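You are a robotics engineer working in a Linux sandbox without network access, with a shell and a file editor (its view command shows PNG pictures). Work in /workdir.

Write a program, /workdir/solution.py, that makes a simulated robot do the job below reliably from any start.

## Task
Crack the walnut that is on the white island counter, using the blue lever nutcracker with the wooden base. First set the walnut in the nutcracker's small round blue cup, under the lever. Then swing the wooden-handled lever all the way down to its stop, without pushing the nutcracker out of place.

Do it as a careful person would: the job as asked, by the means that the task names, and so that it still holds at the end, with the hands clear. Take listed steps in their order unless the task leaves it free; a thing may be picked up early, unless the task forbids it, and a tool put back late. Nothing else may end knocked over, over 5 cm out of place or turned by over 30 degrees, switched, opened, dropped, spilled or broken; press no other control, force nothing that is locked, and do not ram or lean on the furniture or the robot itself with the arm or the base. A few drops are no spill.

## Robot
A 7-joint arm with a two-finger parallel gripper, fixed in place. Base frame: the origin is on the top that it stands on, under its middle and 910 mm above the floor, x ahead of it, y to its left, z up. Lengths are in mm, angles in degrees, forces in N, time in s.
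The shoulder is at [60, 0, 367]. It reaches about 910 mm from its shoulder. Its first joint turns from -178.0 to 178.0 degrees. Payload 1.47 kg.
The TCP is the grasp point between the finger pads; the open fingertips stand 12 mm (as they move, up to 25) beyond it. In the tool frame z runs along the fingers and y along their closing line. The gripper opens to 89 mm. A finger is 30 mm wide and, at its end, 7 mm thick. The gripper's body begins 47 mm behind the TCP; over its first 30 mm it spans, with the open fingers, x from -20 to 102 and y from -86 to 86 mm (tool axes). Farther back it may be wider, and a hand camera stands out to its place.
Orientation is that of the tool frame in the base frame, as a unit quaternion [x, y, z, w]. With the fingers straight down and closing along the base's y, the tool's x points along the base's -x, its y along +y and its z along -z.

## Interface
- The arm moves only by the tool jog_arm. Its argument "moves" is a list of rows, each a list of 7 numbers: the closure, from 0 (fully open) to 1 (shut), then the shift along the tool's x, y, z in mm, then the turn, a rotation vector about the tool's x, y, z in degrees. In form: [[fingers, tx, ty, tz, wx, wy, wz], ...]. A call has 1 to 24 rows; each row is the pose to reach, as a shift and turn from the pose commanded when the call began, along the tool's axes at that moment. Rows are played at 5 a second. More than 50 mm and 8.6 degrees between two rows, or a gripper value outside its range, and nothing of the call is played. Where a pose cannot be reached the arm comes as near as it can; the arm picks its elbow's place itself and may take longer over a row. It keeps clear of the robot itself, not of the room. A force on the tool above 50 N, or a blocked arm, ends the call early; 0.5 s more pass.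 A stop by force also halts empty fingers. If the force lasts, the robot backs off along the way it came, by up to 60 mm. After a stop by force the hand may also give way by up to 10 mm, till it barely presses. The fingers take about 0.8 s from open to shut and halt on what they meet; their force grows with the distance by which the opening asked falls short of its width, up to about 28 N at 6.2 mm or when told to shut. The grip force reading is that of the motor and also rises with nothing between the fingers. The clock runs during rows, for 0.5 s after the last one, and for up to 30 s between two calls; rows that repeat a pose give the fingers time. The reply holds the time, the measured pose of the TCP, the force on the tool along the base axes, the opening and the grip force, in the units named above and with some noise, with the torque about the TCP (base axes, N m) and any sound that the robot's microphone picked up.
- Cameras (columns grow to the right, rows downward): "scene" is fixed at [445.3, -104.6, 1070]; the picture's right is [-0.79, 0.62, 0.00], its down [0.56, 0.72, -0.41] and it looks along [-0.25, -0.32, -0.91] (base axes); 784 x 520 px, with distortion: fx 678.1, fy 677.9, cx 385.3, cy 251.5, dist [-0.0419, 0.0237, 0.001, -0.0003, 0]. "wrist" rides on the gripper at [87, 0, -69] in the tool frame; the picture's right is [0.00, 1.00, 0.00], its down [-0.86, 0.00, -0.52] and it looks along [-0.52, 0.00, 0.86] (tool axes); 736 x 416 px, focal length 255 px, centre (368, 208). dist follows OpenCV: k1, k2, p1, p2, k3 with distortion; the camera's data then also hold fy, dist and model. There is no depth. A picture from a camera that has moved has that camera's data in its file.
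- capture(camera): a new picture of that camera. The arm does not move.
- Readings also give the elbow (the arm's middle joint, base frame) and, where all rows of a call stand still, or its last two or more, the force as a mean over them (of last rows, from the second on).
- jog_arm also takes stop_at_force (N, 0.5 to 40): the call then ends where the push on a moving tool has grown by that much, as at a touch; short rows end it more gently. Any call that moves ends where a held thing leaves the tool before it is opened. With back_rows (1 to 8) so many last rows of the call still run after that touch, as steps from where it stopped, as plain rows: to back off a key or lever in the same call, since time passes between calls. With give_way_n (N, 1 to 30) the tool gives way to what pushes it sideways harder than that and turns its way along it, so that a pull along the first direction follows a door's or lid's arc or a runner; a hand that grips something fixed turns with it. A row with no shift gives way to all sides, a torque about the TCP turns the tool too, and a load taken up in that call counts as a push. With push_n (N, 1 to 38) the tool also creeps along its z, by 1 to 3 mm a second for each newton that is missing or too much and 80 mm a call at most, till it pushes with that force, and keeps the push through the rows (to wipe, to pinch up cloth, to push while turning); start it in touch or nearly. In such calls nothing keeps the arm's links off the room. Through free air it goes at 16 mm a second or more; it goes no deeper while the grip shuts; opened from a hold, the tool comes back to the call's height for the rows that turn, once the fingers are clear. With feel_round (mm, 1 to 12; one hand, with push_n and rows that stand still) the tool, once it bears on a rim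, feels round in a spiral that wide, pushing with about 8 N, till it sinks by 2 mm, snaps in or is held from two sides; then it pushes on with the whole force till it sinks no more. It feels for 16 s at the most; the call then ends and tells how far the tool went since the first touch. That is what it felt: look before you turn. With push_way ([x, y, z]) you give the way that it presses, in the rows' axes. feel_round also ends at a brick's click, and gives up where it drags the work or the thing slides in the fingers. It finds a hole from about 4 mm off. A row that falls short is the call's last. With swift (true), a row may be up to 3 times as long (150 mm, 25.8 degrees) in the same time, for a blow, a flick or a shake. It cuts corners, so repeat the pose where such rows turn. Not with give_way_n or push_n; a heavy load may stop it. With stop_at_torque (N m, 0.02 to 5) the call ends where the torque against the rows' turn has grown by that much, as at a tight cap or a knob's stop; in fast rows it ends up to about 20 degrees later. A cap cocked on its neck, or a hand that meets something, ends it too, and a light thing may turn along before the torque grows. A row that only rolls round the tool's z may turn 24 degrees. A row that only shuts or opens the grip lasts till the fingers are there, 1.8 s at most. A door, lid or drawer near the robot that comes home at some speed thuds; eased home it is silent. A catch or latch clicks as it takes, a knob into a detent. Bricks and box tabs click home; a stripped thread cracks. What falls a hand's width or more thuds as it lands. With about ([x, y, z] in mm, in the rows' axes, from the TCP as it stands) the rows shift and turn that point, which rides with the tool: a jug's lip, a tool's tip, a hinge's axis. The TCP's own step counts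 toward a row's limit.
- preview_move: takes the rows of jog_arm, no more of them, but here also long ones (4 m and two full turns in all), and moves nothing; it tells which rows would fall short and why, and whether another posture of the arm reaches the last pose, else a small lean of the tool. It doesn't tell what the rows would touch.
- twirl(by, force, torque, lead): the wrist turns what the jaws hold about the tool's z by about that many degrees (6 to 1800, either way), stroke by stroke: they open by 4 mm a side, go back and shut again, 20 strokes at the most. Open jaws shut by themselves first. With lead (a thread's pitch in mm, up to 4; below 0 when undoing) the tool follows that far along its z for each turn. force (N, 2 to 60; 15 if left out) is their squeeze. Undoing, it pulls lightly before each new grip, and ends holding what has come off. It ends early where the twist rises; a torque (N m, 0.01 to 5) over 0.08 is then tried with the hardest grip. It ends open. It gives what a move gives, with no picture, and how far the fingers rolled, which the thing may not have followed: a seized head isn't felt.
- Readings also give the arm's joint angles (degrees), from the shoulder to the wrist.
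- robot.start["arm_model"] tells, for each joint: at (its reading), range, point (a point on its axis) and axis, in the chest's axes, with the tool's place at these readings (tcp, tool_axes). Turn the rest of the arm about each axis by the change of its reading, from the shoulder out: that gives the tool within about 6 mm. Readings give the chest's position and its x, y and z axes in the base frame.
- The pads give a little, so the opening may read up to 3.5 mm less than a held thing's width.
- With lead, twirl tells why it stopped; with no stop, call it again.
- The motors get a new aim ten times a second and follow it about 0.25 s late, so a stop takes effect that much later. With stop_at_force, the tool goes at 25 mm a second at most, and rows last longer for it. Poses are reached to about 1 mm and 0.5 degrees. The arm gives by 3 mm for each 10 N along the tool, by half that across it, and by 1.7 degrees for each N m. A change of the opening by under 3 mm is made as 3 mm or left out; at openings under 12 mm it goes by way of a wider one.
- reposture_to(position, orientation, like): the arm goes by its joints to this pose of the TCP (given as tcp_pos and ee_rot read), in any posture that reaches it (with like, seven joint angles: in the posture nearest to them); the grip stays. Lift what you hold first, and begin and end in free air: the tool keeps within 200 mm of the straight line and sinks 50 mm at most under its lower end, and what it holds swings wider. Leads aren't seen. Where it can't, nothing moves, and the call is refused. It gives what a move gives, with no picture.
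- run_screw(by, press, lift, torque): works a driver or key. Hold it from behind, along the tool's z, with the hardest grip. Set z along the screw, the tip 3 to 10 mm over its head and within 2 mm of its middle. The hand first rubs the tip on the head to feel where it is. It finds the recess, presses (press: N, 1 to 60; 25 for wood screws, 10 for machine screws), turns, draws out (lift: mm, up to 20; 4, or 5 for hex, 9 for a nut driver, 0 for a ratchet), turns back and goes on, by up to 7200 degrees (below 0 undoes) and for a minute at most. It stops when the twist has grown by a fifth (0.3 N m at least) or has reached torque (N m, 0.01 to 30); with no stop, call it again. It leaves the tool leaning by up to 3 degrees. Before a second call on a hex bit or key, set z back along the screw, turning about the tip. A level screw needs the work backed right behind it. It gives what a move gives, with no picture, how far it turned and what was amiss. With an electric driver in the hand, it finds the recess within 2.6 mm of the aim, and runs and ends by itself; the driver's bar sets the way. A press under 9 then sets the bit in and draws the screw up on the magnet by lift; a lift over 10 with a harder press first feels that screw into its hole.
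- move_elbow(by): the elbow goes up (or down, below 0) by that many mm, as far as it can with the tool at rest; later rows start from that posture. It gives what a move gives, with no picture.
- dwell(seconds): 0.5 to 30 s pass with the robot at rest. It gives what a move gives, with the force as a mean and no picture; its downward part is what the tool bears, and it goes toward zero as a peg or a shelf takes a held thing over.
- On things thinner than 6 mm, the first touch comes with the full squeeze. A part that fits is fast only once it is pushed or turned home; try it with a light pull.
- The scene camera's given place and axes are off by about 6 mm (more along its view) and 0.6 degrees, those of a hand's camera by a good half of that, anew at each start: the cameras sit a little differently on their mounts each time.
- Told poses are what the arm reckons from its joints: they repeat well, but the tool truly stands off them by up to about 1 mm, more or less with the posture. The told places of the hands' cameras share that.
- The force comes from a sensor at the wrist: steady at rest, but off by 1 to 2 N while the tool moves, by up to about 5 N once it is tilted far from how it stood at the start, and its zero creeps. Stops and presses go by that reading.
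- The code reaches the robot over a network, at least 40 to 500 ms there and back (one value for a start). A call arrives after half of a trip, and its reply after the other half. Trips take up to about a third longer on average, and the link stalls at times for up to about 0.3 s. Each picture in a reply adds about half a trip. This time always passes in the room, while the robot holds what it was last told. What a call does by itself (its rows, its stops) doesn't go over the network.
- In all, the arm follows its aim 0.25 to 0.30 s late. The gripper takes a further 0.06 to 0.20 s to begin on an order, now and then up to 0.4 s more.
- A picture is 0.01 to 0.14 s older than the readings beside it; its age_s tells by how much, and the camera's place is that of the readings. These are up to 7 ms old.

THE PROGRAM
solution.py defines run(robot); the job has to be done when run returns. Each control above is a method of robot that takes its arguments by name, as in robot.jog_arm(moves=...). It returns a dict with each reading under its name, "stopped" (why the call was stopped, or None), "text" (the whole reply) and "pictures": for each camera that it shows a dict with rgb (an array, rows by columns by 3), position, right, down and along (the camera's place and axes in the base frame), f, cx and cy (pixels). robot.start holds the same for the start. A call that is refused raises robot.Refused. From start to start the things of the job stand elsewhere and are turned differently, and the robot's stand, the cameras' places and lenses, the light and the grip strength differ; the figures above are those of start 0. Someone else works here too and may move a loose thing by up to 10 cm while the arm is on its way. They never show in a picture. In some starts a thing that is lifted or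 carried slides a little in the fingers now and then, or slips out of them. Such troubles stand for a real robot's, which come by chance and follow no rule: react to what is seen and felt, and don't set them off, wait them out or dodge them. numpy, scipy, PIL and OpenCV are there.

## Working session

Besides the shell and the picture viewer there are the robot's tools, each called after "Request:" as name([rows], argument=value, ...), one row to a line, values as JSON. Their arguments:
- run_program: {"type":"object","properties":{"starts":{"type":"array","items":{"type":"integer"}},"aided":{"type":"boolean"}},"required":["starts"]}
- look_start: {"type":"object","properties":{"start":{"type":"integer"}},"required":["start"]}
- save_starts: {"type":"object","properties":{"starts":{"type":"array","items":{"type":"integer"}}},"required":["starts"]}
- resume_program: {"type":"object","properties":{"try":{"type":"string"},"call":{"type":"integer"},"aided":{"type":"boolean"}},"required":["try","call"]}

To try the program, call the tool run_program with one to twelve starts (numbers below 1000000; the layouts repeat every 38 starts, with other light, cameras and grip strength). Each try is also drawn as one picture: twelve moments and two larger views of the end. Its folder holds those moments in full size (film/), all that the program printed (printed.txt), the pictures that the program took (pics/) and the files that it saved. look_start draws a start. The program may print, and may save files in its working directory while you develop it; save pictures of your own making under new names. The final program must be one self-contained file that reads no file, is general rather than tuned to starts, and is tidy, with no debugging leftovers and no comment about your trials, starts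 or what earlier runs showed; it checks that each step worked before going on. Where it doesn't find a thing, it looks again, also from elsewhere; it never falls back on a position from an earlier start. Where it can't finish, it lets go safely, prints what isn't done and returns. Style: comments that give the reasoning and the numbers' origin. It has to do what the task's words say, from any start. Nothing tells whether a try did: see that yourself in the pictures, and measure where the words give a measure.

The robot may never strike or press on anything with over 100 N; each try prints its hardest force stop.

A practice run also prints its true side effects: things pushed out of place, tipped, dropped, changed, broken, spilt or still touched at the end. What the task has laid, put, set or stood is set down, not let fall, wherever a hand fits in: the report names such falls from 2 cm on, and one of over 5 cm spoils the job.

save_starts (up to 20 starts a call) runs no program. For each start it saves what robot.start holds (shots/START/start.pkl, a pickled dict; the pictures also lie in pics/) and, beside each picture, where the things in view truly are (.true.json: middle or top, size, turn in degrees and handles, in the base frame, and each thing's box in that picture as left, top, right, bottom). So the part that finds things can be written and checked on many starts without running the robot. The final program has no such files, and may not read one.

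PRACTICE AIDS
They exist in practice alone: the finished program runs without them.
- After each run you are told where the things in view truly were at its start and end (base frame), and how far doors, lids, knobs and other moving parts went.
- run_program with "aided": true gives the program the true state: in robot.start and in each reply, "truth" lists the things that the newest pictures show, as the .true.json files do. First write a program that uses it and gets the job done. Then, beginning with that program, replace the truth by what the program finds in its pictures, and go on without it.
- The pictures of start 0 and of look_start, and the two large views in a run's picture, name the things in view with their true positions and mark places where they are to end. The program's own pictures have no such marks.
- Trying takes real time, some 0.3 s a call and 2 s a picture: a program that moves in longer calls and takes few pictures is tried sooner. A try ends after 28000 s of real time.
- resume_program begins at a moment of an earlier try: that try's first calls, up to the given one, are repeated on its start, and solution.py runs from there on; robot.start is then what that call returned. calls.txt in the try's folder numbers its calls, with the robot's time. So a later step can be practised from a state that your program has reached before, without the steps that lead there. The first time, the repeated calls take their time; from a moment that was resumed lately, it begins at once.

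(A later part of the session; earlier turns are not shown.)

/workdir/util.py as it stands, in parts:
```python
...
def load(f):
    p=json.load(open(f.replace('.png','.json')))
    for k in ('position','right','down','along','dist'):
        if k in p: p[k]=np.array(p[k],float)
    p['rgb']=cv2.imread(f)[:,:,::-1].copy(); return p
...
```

View /workdir/pics/r1.png

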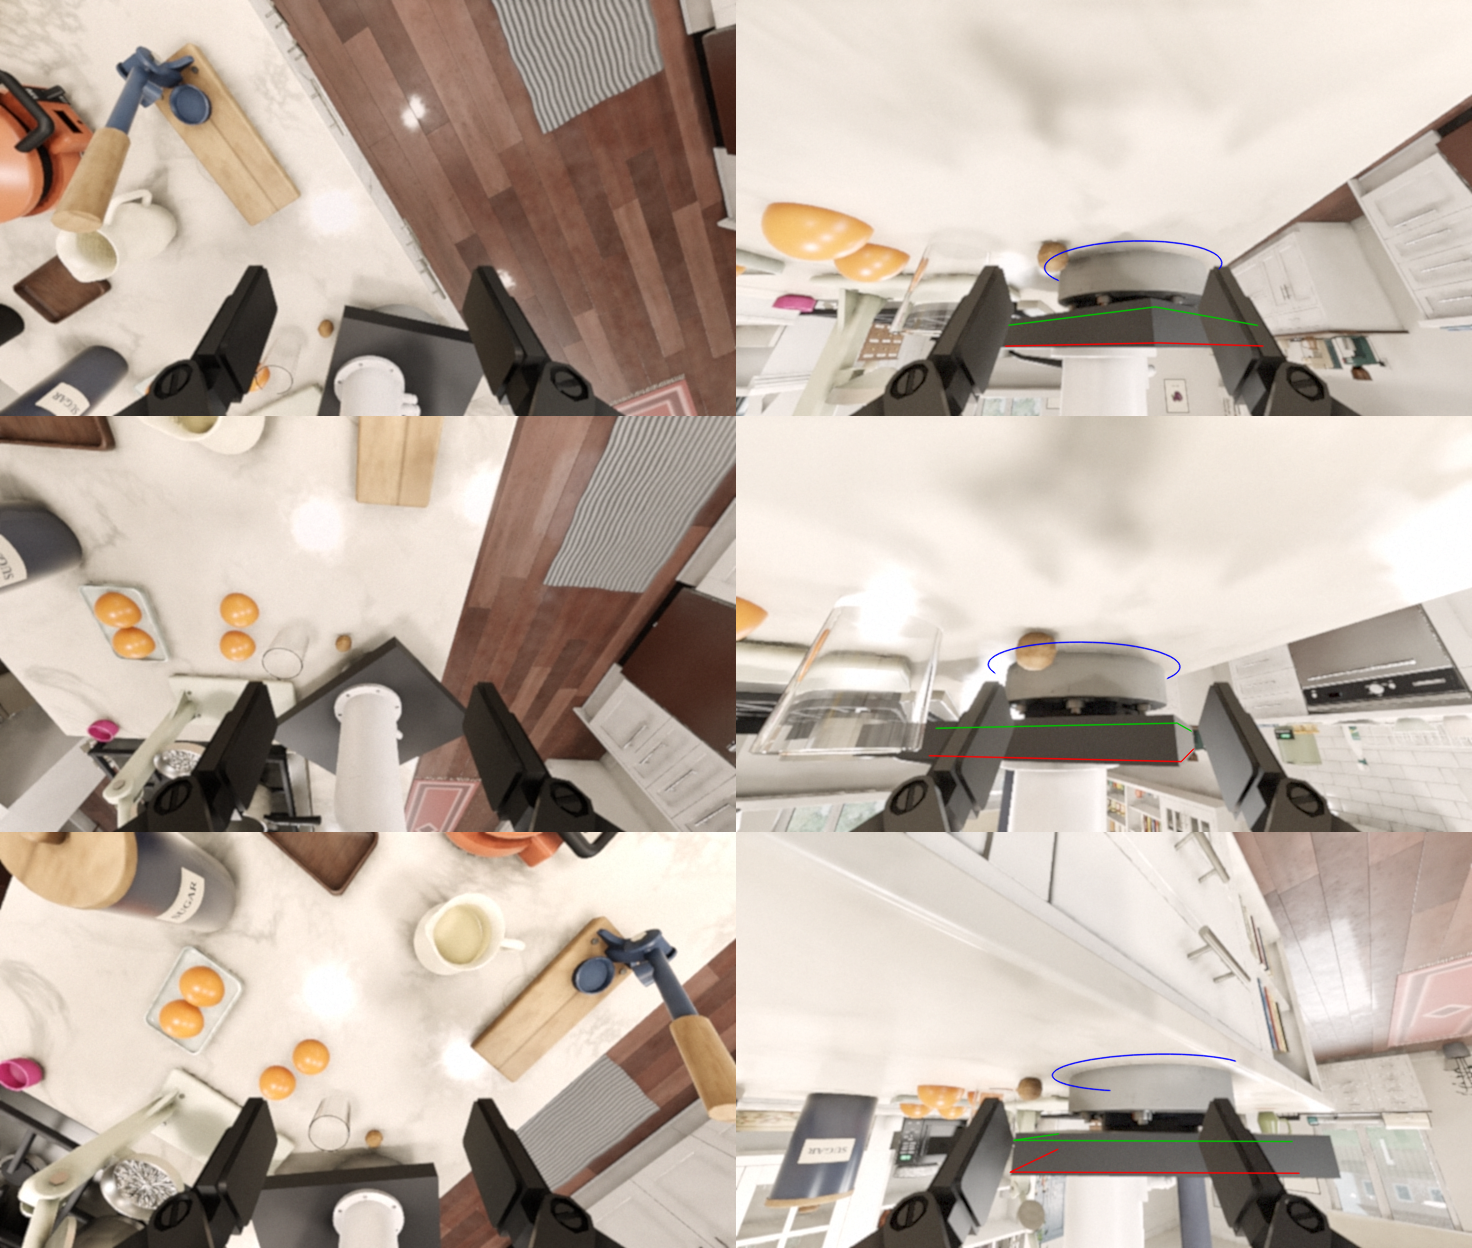

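```bash
cd /workdir; ls; cat src/a_geom.py
```

```text
base.py
geo.py
pics
runs
shots
solution.py
src
srch.py
start0
tab.py
util.py
import cv2
import numpy as np
from scipy import ndimage
from scipy.optimize import least_squares
from scipy.spatial.transform import Rotation

UP = np.array([0.0, 0.0, 1.0])

# ---------------------------------------------------------------------------
# Sizes (mm, degrees, N)
# ---------------------------------------------------------------------------

# The robot, from its data sheet; its stand measured in pictures.
SHOULDER = np.array([60.0, 0.0, 367.0])
WRIST_BACK = 247.0              # TCP to the last bending joint, along the tool
WRIST_OFFSET = 76.0             # ... and across it, on the shoulder's side
FULL_OPENING = 88.8
STAND = ((-137, -131, 0), (137, 230, 100))

# The walnut is 38 x 33 x 30 and rests on its flattest side.
NUT_HALF_HEIGHT = 15.0
NUT_RADIUS = 17.0

# The nutcracker, measured in side and top views.  Its frame has the origin on
# the counter under the cup, x along the board away from the hinge, z up.
BOARD = ((-75, -55, 0), (210, 55, 24))
CUP_RADIUS, CUP_FLOOR, CUP_RIM = 29.0, 32.0, 38.0
HINGE = np.array([-48.0, 0.0, 82.0])
LEVER_REST, LEVER_STOP = 50.0, -5.0     # slope of the lever: sprung up / on its stop
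HANDLE_FROM, HANDLE_TO, HANDLE_RADIUS = 160.0, 266.0, 12.0

# Where the walnut's middle sits in the hand (tool frame): 8 mm inside the pads'
# tip and lower edge, so that the leaning fingers clear the counter and the rim.
GRIP = np.array([-7.0, 0.0, 15.5])
PICK_OPENING = 52.0             # 7 mm to spare on each side of the walnut's length


class Unfinished(Exception):
    """The job cannot be carried on; the message says what is not done."""


# ---------------------------------------------------------------------------
# Poses.  A pose is (position of the TCP, rotation matrix of the tool).
# ---------------------------------------------------------------------------

def direction(azimuth):
    a = np.radians(azimuth)
    return np.array([np.cos(a), np.sin(a), 0.0])


def azimuth_of(v):
    return np.degrees(np.arctan2(v[1], v[0]))


def wrap(angle):
    return (angle + 180.0) % 360.0 - 180.0


def turn(rotvec):
    return Rotation.from_rotvec(rotvec, degrees=True).as_matrix()


def attitude(heading, lean=0.0, roll=0.0):
    """Tool axes with the camera towards `heading`.  A positive lean swings the
    fingers towards the heading too, which brings the camera on top."""
    ahead, t = direction(heading), np.radians(lean)
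    x = ahead * np.cos(t) + UP * np.sin(t)
    z = ahead * np.sin(t) - UP * np.cos(t)
    return np.column_stack([x, np.cross(z, x), z]) @ turn([0, 0, roll])


def holding(point, axes):
    """The pose that puts the grip point at `point`."""
    return point - axes @ GRIP, axes


def shifted(pose, by):
    return pose[0] + by, pose[1]


def swing_and_heading(pose):
    """Split the tool's turn into a tilt from upright and a heading.  The heading
    is kept within 180 degrees of the arm's own, as the last joint requires."""
    p, axes = pose
    axis = np.cross(-UP, axes[:, 2])
    sine = np.linalg.norm(axis)
    swing = axis / max(sine, 1e-9) * np.degrees(np.arctan2(sine, -axes[2, 2]))
    arm = azimuth_of(p - axes[:, 2] * WRIST_BACK - SHOULDER)
    return swing, arm + wrap(azimuth_of(turn(-swing) @ axes[:, 0]) - arm)


def sample_path(poses, step, angle):
    """Poses along a path, at most `step` mm and `angle` degrees apart."""
    out = []
    for a, b in zip(poses, poses[1:]):
        (swing_a, head_a), (swing_b, head_b) = swing_and_heading(a), swing_and_heading(b)
        sweep = np.hypot(np.linalg.norm(swing_b - swing_a), head_b - head_a)
        n = max(1, int(np.ceil(max(np.linalg.norm(b[0] - a[0]) / step, sweep / angle))))
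        for t in np.arange(1, n + 1) / n:
            axes = turn(swing_a + t * (swing_b - swing_a)) @ attitude(head_a + t * (head_b - head_a))
            out.append((a[0] + t * (b[0] - a[0]), axes))
    return out


# ---------------------------------------------------------------------------
# Shapes, for keeping the hand clear of things
# ---------------------------------------------------------------------------

def to_box(points, low, high):
    d = np.maximum(np.array(low) - points, points - np.array(high))
    return np.linalg.norm(np.maximum(d, 0), axis=-1) + np.minimum(d.max(-1), 0)


def to_cylinder(points, a, b, radius):
    length = np.linalg.norm(b - a)
    axis = (b - a) / length
    t = (points - a) @ axis
    radial = np.linalg.norm(points - a - t[..., None] * axis, axis=-1) - radius
    axial = np.abs(t - length / 2) - length / 2
    return (np.hypot(np.maximum(radial, 0), np.maximum(axial, 0))
            + np.minimum(np.maximum(radial, axial), 0))


def bar_points(a, b, half_a, half_b=None, step=8.0):
    """Surface points of a bar from a to b whose section is a rectangle in x, y."""
    a, b, half_a = np.array(a, float), np.array(b, float), np.array(half_a, float)
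    half_b = half_a if half_b is None else np.array(half_b, float)
    points = []
    for t in np.linspace(0, 1, int(np.linalg.norm(b - a) / step) + 2):
        hx, hy = half_a + t * (half_b - half_a)
        x, y = np.meshgrid(np.linspace(-hx, hx, int(2 * hx / step) + 2),
                           np.linspace(-hy, hy, int(2 * hy / step) + 2))
        keep = (np.abs(x) == hx) | (np.abs(y) == hy) | (t == 0)
        points.append(np.column_stack([x[keep], y[keep], 0 * x[keep]]) + a + t * (b - a))
    return np.vstack(points)


def fingertip(opening):
    """How far the tips stand beyond the TCP: they ride on 55 mm links, 12 mm when open."""
    return np.sqrt(55.0 ** 2 - (opening / 2 - 8.7) ** 2) - 30.0


def hand_points(opening):
    """The hand's surface in the tool frame, from its outline in pictures."""
    tip, half = fingertip(opening), opening / 2
    elbow_y = np.interp(opening, [0, 36, 89], [46, 62, 81])
    elbow_z = np.interp(opening, [0, 36, 89], [-38, -46, -70])
    parts = [bar_points((0, 0, -47), (0, 0, -155), (22, 52), (38, 46), 12),      # body
             bar_points((0, 0, -155), (0, 0, -200), (38, 38), step=12),          # flange
             bar_points((-45, 0, -85), (-45, 0, -125), (13, 17)),                # box on the back
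             bar_points((80, 0, -92), (35, 0, -122), (5, 5)),                    # camera stalk
             bar_points((98, 0, -67), (99, 0, -94), (4, 14), (12, 14)),          # camera
             bar_points((86, 0, -73), (86, 0, -98), (12, 14))]
    for s in (1, -1):
        parts += [bar_points((0, s * (half + 3.5), tip), (0, s * (half + 3.5), tip - 41), (15, 3.5)),
                  bar_points((0, s * (half + 10.5), tip - 10), (0, s * (half + 10.5), tip - 41), (9, 3.5)),
                  bar_points((0, s * (half + 11), tip - 41), (0, s * 22, -50), (15, 6)),
                  bar_points((0, s * (half + 12), tip - 44), (0, s * elbow_y, elbow_z), (10, 6), (7, 6)),
                  bar_points((0, s * elbow_y, elbow_z), (0, s * 45, -85), (7, 6))]
    return np.vstack(parts)


def wrist_balls(pose):
    """Middles of balls of 55 mm that cover the wrist and the forearm's end."""
    p, z = pose[0], pose[1][:, 2]
    end = p - z * WRIST_BACK
    inward = SHOULDER + 150 * UP - end
    inward -= z * (inward @ z)
    joint = end + inward / max(np.linalg.norm(inward), 1.0) * WRIST_OFFSET
    return np.array([p - z * 215, end, joint, joint + 70 * UP])


class Nutcracker:
    """Where the nutcracker stands: its cup's x, y and the board's azimuth."""

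    def __init__(self, x, y, yaw):
        self.place = np.array([x, y, yaw], float)
        self.origin, self.yaw = np.array([x, y, 0.0]), yaw
        self.axes = turn([0, 0, yaw])

    def to_base(self, local):
        return np.asarray(local, float) @ self.axes.T + self.origin

    def to_local(self, points):
        return (points - self.origin) @ self.axes

    @staticmethod
    def on_lever(along, above=0.0, slope=LEVER_REST):
        """A point of the lever, in the nutcracker's frame."""
        c, s = np.cos(np.radians(slope)), np.sin(np.radians(slope))
        return HINGE + np.array([along * c - above * s, 0.0, along * s + above * c])

    def distance(self, points):
        q, lever, side = self.to_local(points), self.on_lever, np.array([0.0, 27.0, 0.0])
        return np.min([to_box(q, *BOARD),
                       to_cylinder(q, 24 * UP, CUP_RIM * UP, CUP_RADIUS),
                       to_box(q, (-64, -16, 24), (-33, 16, 82)),                 # post
                       to_box(q, (-53, -45, 24), (-28, 45, 40)),                 # ribs and bolts
                       to_cylinder(q, HINGE - side, HINGE + side, 19),           # hinge
                       to_cylinder(q, lever(48), lever(48, -20), 16),            # ram
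                       to_cylinder(q, HINGE, lever(HANDLE_FROM), 8),
                       to_cylinder(q, lever(HANDLE_FROM), lever(HANDLE_TO), HANDLE_RADIUS)], axis=0)
```

```bash
cd /workdir; cat src/b_arm.py src/dbg.py src/d_plan.py; cat util.py; cat solution.py | tail -80; ls runs
```

```text
# ---------------------------------------------------------------------------
# The arm
# ---------------------------------------------------------------------------

class Arm:
    """Moves the tool along paths given in the base frame."""

    MAX_ROWS = 24

    def __init__(self, robot):
        self.robot, self.reply = robot, robot.start
        self.opening = FULL_OPENING
        self.pose = self.measured()         # the pose last commanded

    def measured(self):
        return np.array(self.reply["tcp_pos"], float), Rotation.from_quat(self.reply["ee_rot"]).as_matrix()

    def width(self):
        return self.reply["gripper_width"]

    def rows(self, poses):
        p, axes = self.pose
        closure = float(np.clip(1 - self.opening / FULL_OPENING, 0, 1))
        return [[closure, *(axes.T @ (q - p)).tolist(),
                 *Rotation.from_matrix(axes.T @ other).as_rotvec(degrees=True).tolist()] for q, other in poses]

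    def can_follow(self, poses):
        """Whether joints and self-collision allow this path from where the arm is."""
        path = sample_path([self.pose] + list(poses), 60, 20)
        keep = np.unique(np.linspace(len(path) - 1, 0, self.MAX_ROWS).round().astype(int))
        try:
            answer = self.robot.preview_move(moves=self.rows([path[i] for i in keep]))
        except self.robot.Refused:
            return False
        DBG('   preview', answer["text"][:110])
        return "fall short" not in answer["text"]

    def follow(self, poses, step=35.0, angle=7.0, loaded=False, **options):
        """Go through the poses; False if the move was stopped or fell short.
        `loaded` says that the tool pushes on something and so lags its aim."""
        path = sample_path([self.pose] + list(poses), step, angle)
        for i in range(0, len(path), self.MAX_ROWS):
            part = path[i:i + self.MAX_ROWS]
            self.reply = self.robot.jog_arm(moves=self.rows(part), **options)
            self.pose, now = part[-1], self.measured()
            off = np.linalg.norm(now[0] - self.pose[0])
            DBG('   at', now[0].round(1), (now[0] - self.pose[0]).round(1), self.reply['joint angles'], self.reply['ft_force'], self.width(), self.reply['stopped'], self.reply.get('heard', ''))
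            if self.reply["stopped"] or (off > 4 and not loaded):      # free moves end within 2 mm
                self.pose = now
                return False
        return True

    def set_opening(self, opening):
        self.opening = opening
        self.reply = self.robot.jog_arm(moves=self.rows([self.pose] * 4))
        DBG('   grip', opening, self.width(), self.reply['ft_force'])

    def reposture(self, pose):
        """Go to a high pose by the joints, elbow up and the last joint mid-range."""
        like = [azimuth_of(pose[0] - SHOULDER), -15, 0, 110, 0, 70, 0]
        try:
            self.reply = self.robot.reposture_to(position=pose[0].tolist(), like=like,
                                                 orientation=Rotation.from_matrix(pose[1]).as_quat().tolist())
        except self.robot.Refused:
            return False
        self.pose = self.measured()
        DBG('   repost', self.pose[0], self.reply['joint angles'])
        return not self.reply["stopped"]


def DBG(*a):
    print(*a)


# ---------------------------------------------------------------------------
# Planning
# ---------------------------------------------------------------------------

class Room:
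    """Everything that the hand has to keep clear of."""

    def __init__(self, cracker, clutter):
        self.cracker, self.clutter = cracker, clutter

    def distance(self, points):
        column = to_cylinder(points, SHOULDER * [1, 1, 0], SHOULDER + 60 * UP, 62)
        return np.min([to_box(points, *STAND), column, self.cracker.distance(points),
                       self.clutter(points)], axis=0)

    def clearance(self, poses, opening):
        """The least gap that hand and wrist leave at any of the poses.  The counter's
        height is known exactly, so 3 mm above it are as good as 15 beside a thing."""
        hand = hand_points(opening)
        points = np.vstack([hand @ axes.T + p for p, axes in poses])
        balls = np.vstack([wrist_balls(pose) for pose in poses])
        return min(self.distance(points).min(), 5 * points[:, 2].min(),
                   self.distance(balls).min() - 55, balls[:, 2].min() - 55)
import json,cv2,numpy as np,pickle,glob
UP=np.array([0,0,1.])
def load(f):
    p=json.load(open(f.replace('.png','.json')))
    for k in ('position','right','down','along','dist'):
        if k in p: p[k]=np.array(p[k],float)
    p['rgb']=cv2.imread(f)[:,:,::-1].copy(); return p
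def proj(p,X):
    X=np.asarray(X,float); d=X-p['position']
    z=d@p['along']; x=d@p['right']/z; y=d@p['down']/z
    if 'dist' in p:
        k1,k2,p1,p2,k3=p['dist']; r=x*x+y*y; g=1+k1*r+k2*r*r+k3*r**3
        x,y=x*g+2*p1*x*y+p2*(r+2*x*x),y*g+p1*(r+2*y*y)+2*p2*x*y
    return np.stack([p['f']*x+p['cx'],p.get('fy',p['f'])*y+p['cy']],-1)
def rect(p,o,a,b,ar,br,s=4,grid=10):
    A=np.arange(ar[0],ar[1],1/s);B=np.arange(br[1],br[0],-1/s)
    X=o+A[None,:,None]*a+B[:,None,None]*b
    uv=proj(p,X).astype(np.float32)
    im=cv2.remap(p['rgb'],uv[...,0],uv[...,1],cv2.INTER_CUBIC)[:,:,::-1]
    im=((im/255.)**0.7*255).astype(np.uint8).copy()
    ov=im.copy()
    for x in range(int(np.ceil(ar[0]/grid))*grid,ar[1],grid):
        c=int((x-ar[0])*s); cv2.line(ov,(c,0),(c,im.shape[0]),(0,0,255) if x%(5*grid)==0 else (0,200,0),1)
        if x%(2*grid)==0: cv2.putText(im,str(x),(c+2,12),0,0.4,(0,0,200),1);cv2.putText(ov,str(x),(c+2,12),0,0.4,(0,0,200),1)
    for y in range(int(np.ceil(br[0]/grid))*grid,br[1],grid):
        c=int((br[1]-y)*s); cv2.line(ov,(0,c),(im.shape[1],c),(0,0,255) if y%(5*grid)==0 else (0,200,0),1)
        if y%(2*grid)==0: cv2.putText(im,str(y),(2,c-2),0,0.4,(0,0,200),1);cv2.putText(ov,str(y),(2,c-2),0,0.4,(0,0,200),1)
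    return cv2.addWeighted(im,0.65,ov,0.35,0)
        """Whether joints and self-collision allow this path from where the arm is."""
        path = sample_path([self.pose] + list(poses), 60, 20)
        keep = np.unique(np.linspace(len(path) - 1, 0, self.MAX_ROWS).round().astype(int))
        try:
            answer = self.robot.preview_move(moves=self.rows([path[i] for i in keep]))
        except self.robot.Refused:
            return False
        DBG('   preview', answer["text"][:110])
        return "fall short" not in answer["text"]

    def follow(self, poses, step=35.0, angle=7.0, loaded=False, **options):
        """Go through the poses; False if the move was stopped or fell short.
        `loaded` says that the tool pushes on something and so lags its aim."""
        path = sample_path([self.pose] + list(poses), step, angle)
        for i in range(0, len(path), self.MAX_ROWS):
            part = path[i:i + self.MAX_ROWS]
            self.reply = self.robot.jog_arm(moves=self.rows(part), **options)
            self.pose, now = part[-1], self.measured()
            off = np.linalg.norm(now[0] - self.pose[0])
            DBG('   at', now[0].round(1), (now[0] - self.pose[0]).round(1), self.reply['joint angles'], self.reply['ft_force'], self.width(), self.reply['stopped'], self.reply.get('heard', ''))
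            if self.reply["stopped"] or (off > 4 and not loaded):      # free moves end within 2 mm
                self.pose = now
                return False
        return True

    def set_opening(self, opening):
        self.opening = opening
        self.reply = self.robot.jog_arm(moves=self.rows([self.pose] * 4))
        DBG('   grip', opening, self.width(), self.reply['ft_force'])

    def reposture(self, pose):
        """Go to a high pose by the joints, elbow up and the last joint mid-range."""
        like = [azimuth_of(pose[0] - SHOULDER), -15, 0, 110, 0, 70, 0]
        try:
            self.reply = self.robot.reposture_to(position=pose[0].tolist(), like=like,
                                                 orientation=Rotation.from_matrix(pose[1]).as_quat().tolist())
        except self.robot.Refused:
            return False
        self.pose = self.measured()
        DBG('   repost', self.pose[0], self.reply['joint angles'])
        return not self.reply["stopped"]


# ---------------------------------------------------------------------------
# Planning
# ---------------------------------------------------------------------------

class Room:
    """Everything that the hand has to keep clear of."""

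    def __init__(self, cracker, clutter):
        self.cracker, self.clutter = cracker, clutter

    def distance(self, points):
        column = to_cylinder(points, SHOULDER * [1, 1, 0], SHOULDER + 60 * UP, 62)
        return np.min([to_box(points, *STAND), column, self.cracker.distance(points),
                       self.clutter(points)], axis=0)

    def clearance(self, poses, opening):
        """The least gap that hand and wrist leave at any of the poses.  The counter's
        height is known exactly, so 3 mm above it are as good as 15 beside a thing."""
        hand = hand_points(opening)
        points = np.vstack([hand @ axes.T + p for p, axes in poses])
        balls = np.vstack([wrist_balls(pose) for pose in poses])
        return min(self.distance(points).min(), 5 * points[:, 2].min(),
                   self.distance(balls).min() - 55, balls[:, 2].min() - 55)
def run(robot):
    arm=Arm(robot)
    T={t['name']:t for t in robot.start['truth']}
    a=T['nutcracker anvil']; N=Nutcracker(*a['top'][:2],a['yaw']-90)
    al=azimuth_of(N.origin-SHOULDER)
    def view(az,r,z,lean): return SHOULDER*[1,1,0]+direction(az)*r+UP*z,attitude(az,lean)
    arm.reposture(view(al-30,370,370,15)); robot.capture(camera='wrist'); robot.capture(camera='scene')
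    arm.follow([view(al+5,300,370,0)]); robot.capture(camera='wrist')
    arm.follow([view(al+40,370,370,15)]); robot.capture(camera='wrist')
    arm.follow([view(-45,300,300,0)])
    arm.follow([view(-45,240,90,-30)]); robot.capture(camera='wrist')
    arm.follow([(np.array([230,-110,80.]),attitude(-20,-35))]); robot.capture(camera='wrist')
    arm.follow([view(-50,280,120,-30)])
    arm.follow([view(-90,250,70,-40)]); robot.capture(camera='wrist')
002_start1
004_start0
005_start0
006_start16
007_start0
008_start0
009_start16
```

View /workdir/start0/pics/000_scene.png

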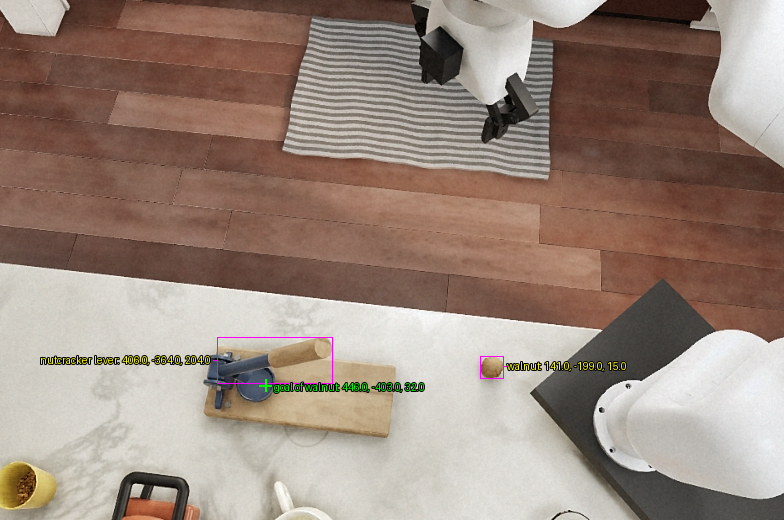

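```bash
cd /workdir; ls runs/009_start16 runs/009_start16/pics runs/007_start0/pics; cat shots/16/pics/000_scene.true.json | head -150
```

```text
runs/007_start0/pics:
000_scene.json
000_scene.png
000_wrist.json
000_wrist.png
002_wrist.json
002_wrist.png
005_wrist.json
005_wrist.png
007_wrist.json
007_wrist.png
010_wrist.json
010_wrist.png
012_wrist.json
012_wrist.png
016_wrist.json
016_wrist.png
017_scene.json
017_scene.png
019_wrist.json
019_wrist.png
022_wrist.json
022_wrist.png
023_scene.json
023_scene.png
025_wrist.json
025_wrist.png
029_wrist.json
029_wrist.png
031_wrist.json
031_wrist.png
033_wrist.json
033_wrist.png
036_wrist.json
036_wrist.png
037_scene.json
037_scene.png
042_wrist.json
042_wrist.png
045_wrist.json
045_wrist.png
061_wrist.json
061_wrist.png
069_wrist.json
069_wrist.png
074_wrist.json
074_wrist.png
078_wrist.json
078_wrist.png
079_scene.json
079_scene.png
081_wrist.json
081_wrist.png
084_wrist.json
084_wrist.png
086_wrist.json
086_wrist.png
089_scene.json
089_scene.png

runs/009_start16:
calls.txt
film
film.png
pics
printed.txt
solution.py

runs/009_start16/pics:
000_scene.json
000_scene.png
000_wrist.json
000_wrist.png
002_wrist.json
002_wrist.png
003_scene.json
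003_scene.png
005_wrist.json
005_wrist.png
007_wrist.json
007_wrist.png
011_wrist.json
011_wrist.png
013_wrist.json
013_wrist.png
017_wrist.json
017_wrist.png
{"time_s": 0.0, "things": [{"name": "walnut", "centre": [160.0, -21.0, 15.0], "size": [38.0, 33.0, 30.0], "yaw": -79.0, "tilt": 0, "foot_top_z": [0.0, 30.0], "box": [542, 291, 567, 313]}, {"name": "nutcracker anvil", "top": [446.0, -403.0, 32.0], "size": [46.0, 46.0], "yaw": -135.0}, {"name": "nutcracker lever", "centre": [406.0, -364.0, 204.0], "handles": [[382.0, -339.0, 247.0]], "moves": "turns", "axis": [-0.71, -0.71, 0.0], "pivot": [480.0, -437.0, 82.0], "now": -0.0, "shut_open": [0.0, 55.0], "box": [209, 260, 319, 316]}]}
```

```bash
cd /workdir; python3 -c "
import cv2,numpy as np
d='runs/009_start16/pics/'
ims=[cv2.imread(d+f) for f in ['002_wrist.png','005_wrist.png','007_wrist.png','011_wrist.png','013_wrist.png','017_wrist.png']]
cv2.imwrite('pics/m.png',np.vstack([np.hstack(ims[0:2]),np.hstack(ims[2:4]),np.hstack(ims[4:6])]))"
```

```text
(no output)
```

View /workdir/pics/m.png

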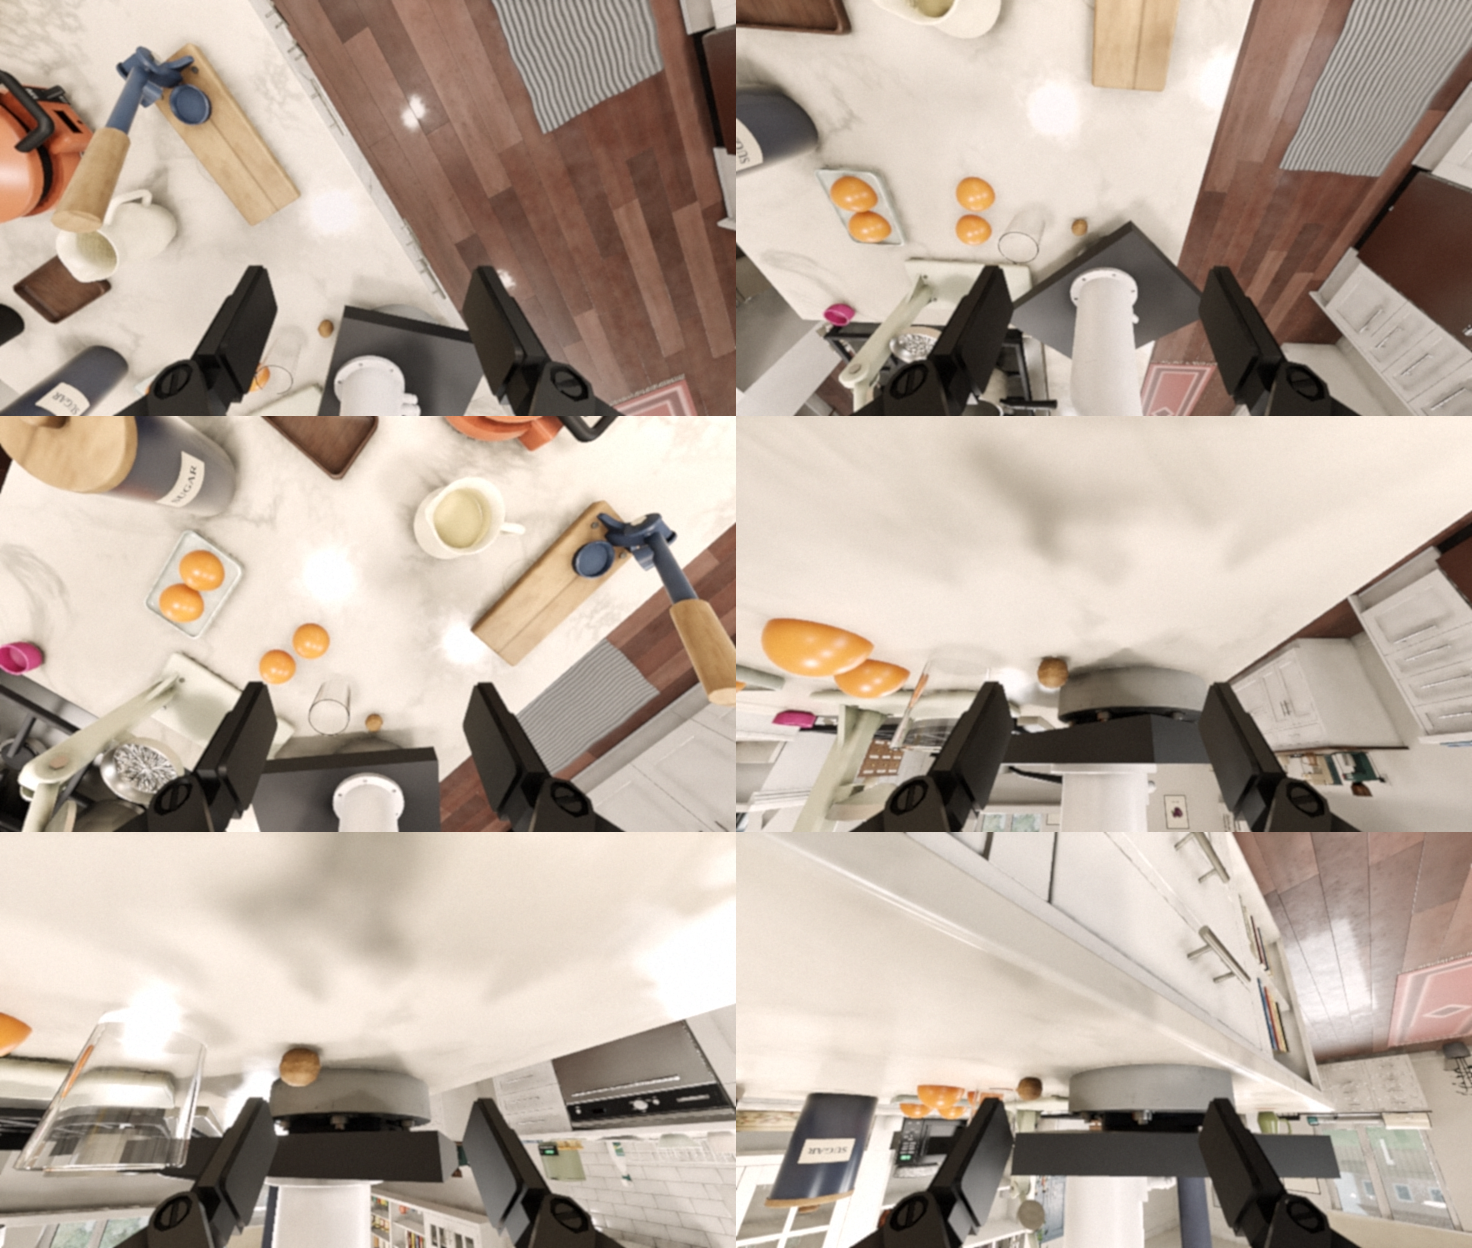

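```bash
cd /workdir; cat tab.py | head -40; python3 - <<'E'
import pickle,numpy as np
s=pickle.load(open('shots/16/start.pkl','rb'))
print({k:(v if k not in('pictures','text') else '...') for k,v in s.items()})
print({tuple(np.round(pickle.load(open(f'shots/{i}/start.pkl','rb'))['chest position'])) for i in range(38)})
E
cat runs/006_start16/printed.txt | cut -c1-260 | head -40
```

```text
import json,pickle,numpy as np,cv2
for s in range(38):
    d=pickle.load(open(f'shots/{s}/start.pkl','rb'))
    T={}
    vis={}
    for c in ('scene','wrist'):
        t=json.load(open(f'shots/{s}/pics/000_{c}.true.json'))['things']
        vis[c]=''.join(x['name'].split()[-1][0] for x in t)
        for x in t: T[x['name']]=x
    w=T.get('walnut',{});a=T.get('nutcracker anvil',{});l=T.get('nutcracker lever',{})
    print(s,vis,'W',w.get('centre'),w.get('size'),w.get('yaw'),'A',a.get('top'),a.get('size'),a.get('yaw'),'L',l.get('pivot'),l.get('handles'),l.get('now'),l.get('shut_open'),'tcp',d['tcp_pos'],'cam',d['pictures']['scene']['position'], [k for k in T if k not in('walnut','nutcracker anvil','nutcracker lever')])
for c,(w,h) in (('scene',(490,325)),('wrist',(490,277))):
  for k in range(0,38,20):
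    ims=[]
    for s in range(k,k+20):
        if s<38:
            im=cv2.resize(cv2.imread(f'shots/{s}/pics/000_{c}.png'),(w,h),interpolation=cv2.INTER_AREA)
            cv2.putText(im,str(s),(5,25),0,0.8,(0,255,0),2)
        else: im=np.zeros((h,w,3),np.uint8)
        ims.append(im)
    cv2.imwrite(f'pics/sheet_{c}_{k}.jpg',np.vstack([np.hstack(ims[i:i+4]) for i in range(0,20,4)]))
{'stopped': None, 'text': '...', 'clock': 0.0, 'tcp_pos': [254.8, -269.8, 441.9], 'ee_rot': [-0.001, 1.0, 0.0, 0.0], 'ft_force': [0.0, 0.0, 0.0], 'torque': [0.0, 0.0, 0.0], 'gripper_width': 88.8, 'grip_force': 0.1, 'joint angles': [-58.1, -28.2, 2.9, 124.6, 1.4, 83.6, 124.3], 'elbow': [13.1, 80.1, 650.0], 'chest position': [-0.0, -0.1, 366.9], 'chest axes': [[1.0, 0.0004, 0.0], [-0.0004, 1.0, 0.0], [0.0, 0.0, 1.0]], 'pictures': '...', 'arm_model': {'at': [-58.06, -28.24, 2.93, 124.62, 1.4, 83.59, 124.33], 'range': [[-175.0, 175.0], [-116.0, 118.0], [-175.0, 175.0], [-3.0, 181.0], [-175.0, 175.0], [-95.0, 178.0], [-175.0, 175.0]], 'point': [[60.0, 0.0, 0.0], [60.0, 0.0, 0.0], [-13.4, 117.7, 258.2], [13.4, 79.9, 283.0], [211.9, -207.2, 321.7], [211.9, -207.2, 321.7], [254.8, -269.9, 224.7]], 'axis': [[0.0, 0.0, 1.0], [0.8486, 0.5291, 0.0], [-0.2504, 0.4016, 0.881], [0.8237, 0.5665, -0.0242], [0.5609, -0.8203, -0.1117], [0.8255, 0.5644, 0.0001], [0.0001, 0.0001, -1.0]], 'slides': [False, False, False, False, False, False, False], 'tcp': [254.8, -269.9, 74.9], 'tool_axes': [[-1.0, -0.0006, -0.0001], [-0.0005, 1.0, 0.0001], [0.0001, 0.0001, -1.0]]}}
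{(np.float64(0.0), np.float64(0.0), np.float64(367.0))}
[160. -21.  15.]
at [ 300.3 -200.2  300.2] err [ 0.3 -0.2  0.2] [-0.08  0.24 -0.16] [-34.9, -29.7, -4.4, 149.0, -2.8, 60.8, 52.8] [0.1, -0.1, 0.4] 88.8 3.2 []
at [ 299.8 -200.1  250.5] err [-0.2 -0.1  0.5] [ 0.09  0.21 -0.03] [-26.4, -25.8, -13.4, 154.3, -7.5, 51.3, 11.3] [0.1, 0.0, 0.3] 88.8 5.3 []
1 -90 0 would fall short: row 1, 2, 3 (row 1: joint 4 at its end (1 is at the shoulder); short by 55.0 mm and 11.0 degrees; no clear posture reaches the last pose from here)
1 -90 15 would fall short: row 1, 2, 3 (row 1: the arm would meet the robot's body; short by 20.0 mm and 4.0 degrees; no clear posture reaches the last pose from here)
1 -90 25 would fall short: row 1, 2, 3 (row 1: the arm would meet the robot's body; short by 21.0 mm and 5.0 degrees; no clear posture reaches the last pose from here)
1 -90 35 would fall short: row 1, 2, 3 (row 1: the arm would meet the robot's body; short by 22.0 mm and 6.0 degrees; no clear posture reaches the last pose from here)
1 -90 45 would fall short: row 1, 2, 3 (row 1: the arm would meet the robot's body; short by 5.0 mm and 1.0 degrees; no clear posture reaches the last pose from here)
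1 -60 0 would fall short: row 1, 2, 3 (row 1: joint 4 at its end (1 is at the shoulder); short by 34.0 mm and 2.0 degrees; no clear posture reaches the last pose from here)
1 -60 15 would fall short: row 2, 3 (row 2: the arm would meet the robot's body; short by 48.0 mm and 0.0 degrees; no clear posture reaches the last pose from here)
1 -60 25 would fall short: row 2, 3 (row 2: the arm would meet the robot's body; short by 35.0 mm and 0.0 degrees; no clear posture reaches the last pose from here)
1 -60 35 would fall short: row 2, 3 (row 2: the arm would meet the robot's body; short by 23.0 mm and 0.0 degrees; no clear posture reaches the last pose from here; it does with the tool turned by [10.0, 26.0, 12.0] degrees about the base axes)
1 -60 45 would fall short: row 2, 3 (row 2: the arm would meet the robot's body; short by 12.0 mm and 0.0 degrees; no clear posture reaches the last pose from here; it does with the tool turned by [-11.0, 18.0, 21.0] degrees about the base axes)
1 -40 0 would fall short: row 1, 2, 3 (row 1: the arm would meet the robot's body; short by 33.0 mm and 1.0 degrees; no clear posture reaches the last pose from here)
1 -40 15 would fall short: row 2, 3 (row 2: joint 4 at its end (1 is at the shoulder); short by 27.0 mm and 0.0 degrees; no clear posture reaches the last pose from here; it does with the tool turned by [-2.0, 29.0, 5.0] degrees about the base axes)
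1 -40 25 would fall short: row 3 (row 3: the arm would meet the robot's body; short by 61.0 mm and 0.0 degrees; no clear posture reaches the last pose from here; it does with the tool turned by [-1.0, 14.0, 4.0] degrees about the base axes)
1 -40 35 would fall short: row 3 (row 3: the arm would meet the robot's body; short by 14.0 mm and 0.0 degrees; no clear posture reaches the last pose from here; it does with the tool turned by [-9.0, 8.0, 9.0] degrees about the base axes)
1 -40 45 every row is in reach
1 -20 0 would fall short: row 1, 2, 3 (row 1: the arm would meet the robot's body; short by 34.0 mm and 4.0 degrees; no clear posture reaches the last pose from here; it does with the tool turned by [-13.0, 27.0, 0.0] degrees about the base axes)
1 -20 15 would fall short: row 3 (row 3: the arm would meet the robot's body; short by 29.0 mm and 0.0 degrees; no clear posture reaches the last pose from here; it does with the tool turned by [-6.0, 13.0, 3.0] degrees about the base axes)
1 -20 25 every row is in reach
1 -20 35 every row is in reach
1 -20 45 every row is in reach
1 0 0 would fall short: row 1, 2, 3 (row 1: the arm would meet the robot's body; short by 40.0 mm and 7.0 degrees; no clear posture reaches the last pose from here; it does with the tool turned by [0.0, 30.0, 0.0] degrees about the base axes)
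1 0 15 would fall short: row 3 (row 3: the arm would meet the robot's body; short by 32.0 mm and 0.0 degrees; no clear posture reaches the last pose from here; it does with the tool turned by [-10.0, 11.0, 3.0] degrees about the base axes)
1 0 25 every row is in reach
1 0 35 every row is in reach
1 0 45 every row is in reach
-1 -90 0 would fall short: row 1, 2, 3 (row 1: joint 2, 4 at its end (1 is at the shoulder); short by 53.0 mm and 30.0 degrees; no clear posture reaches the last pose from here)
-1 -90 15 would fall short: row 1, 2, 3 (row 1: the arm would meet the robot's body; short by 17.0 mm and 10.0 degrees; no clear posture reaches the last pose from here)
-1 -90 25 would fall short: row 1, 2, 3 (row 1: the arm would meet the robot's body; short by 25.0 mm and 16.0 degrees; no clear posture reaches the last pose from here)
-1 -90 35 would fall short: row 1, 2, 3 (row 1: the arm would meet the robot's body; short by 28.0 mm and 18.0 degrees; no clear posture reaches the last pose from here)
-1 -90 45 would fall short: row 1, 2, 3 (row 1: the arm would meet the robot's body; short by 27.0 mm and 17.0 degrees; no clear posture reaches the last pose from here)
-1 -60 0 would fall short: row 1, 2, 3 (row 1: joint 4 at its end (1 is at the shoulder); short by 33.0 mm and 24.0 degrees; no clear posture reaches the last pose from here)
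-1 -60 15 would fall short: row 2, 3 (row 2: the arm would meet the robot's body; short by 48.0 mm and 0.0 degrees; no clear posture reaches the last pose from here)
-1 -60 25 would fall short: row 2, 3 (row 2: the arm would meet the robot's body; short by 35.0 mm and 0.0 degrees; no clear posture reaches the last pose from here)
-1 -60 35 would fall short: row 2, 3 (row 2: the arm would meet the robot's body; short by 23.0 mm and 0.0 degrees; no clear posture reaches the last pose from here; it does with the tool turned by [10.0, 26.0, 12.0] degrees about the base axes)
-1 -60 45 would fall short: row 2, 3 (row 2: the arm would meet the robot's body; short by 12.0 mm and 0.0 degrees; no clear posture reaches the last pose from here; it does with the tool turned by [-11.0, 18.0, 21.0] degrees about the base axes)
-1 -40 0 would fall short: row 1, 2, 3 (row 1: joint 4, 7 at its end (1 is at the shoulder); short by 54.0 mm and 41.0 degrees; no clear posture reaches the last pose from here)
-1 -40 15 would fall short: row 2, 3 (row 2: the arm would meet the robot's body; short by 54.0 mm and 0.0 degrees; no clear posture reaches the last pose from here; it does with the tool turned by [-2.0, 29.0, 5.0] degrees about the base axes)
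```

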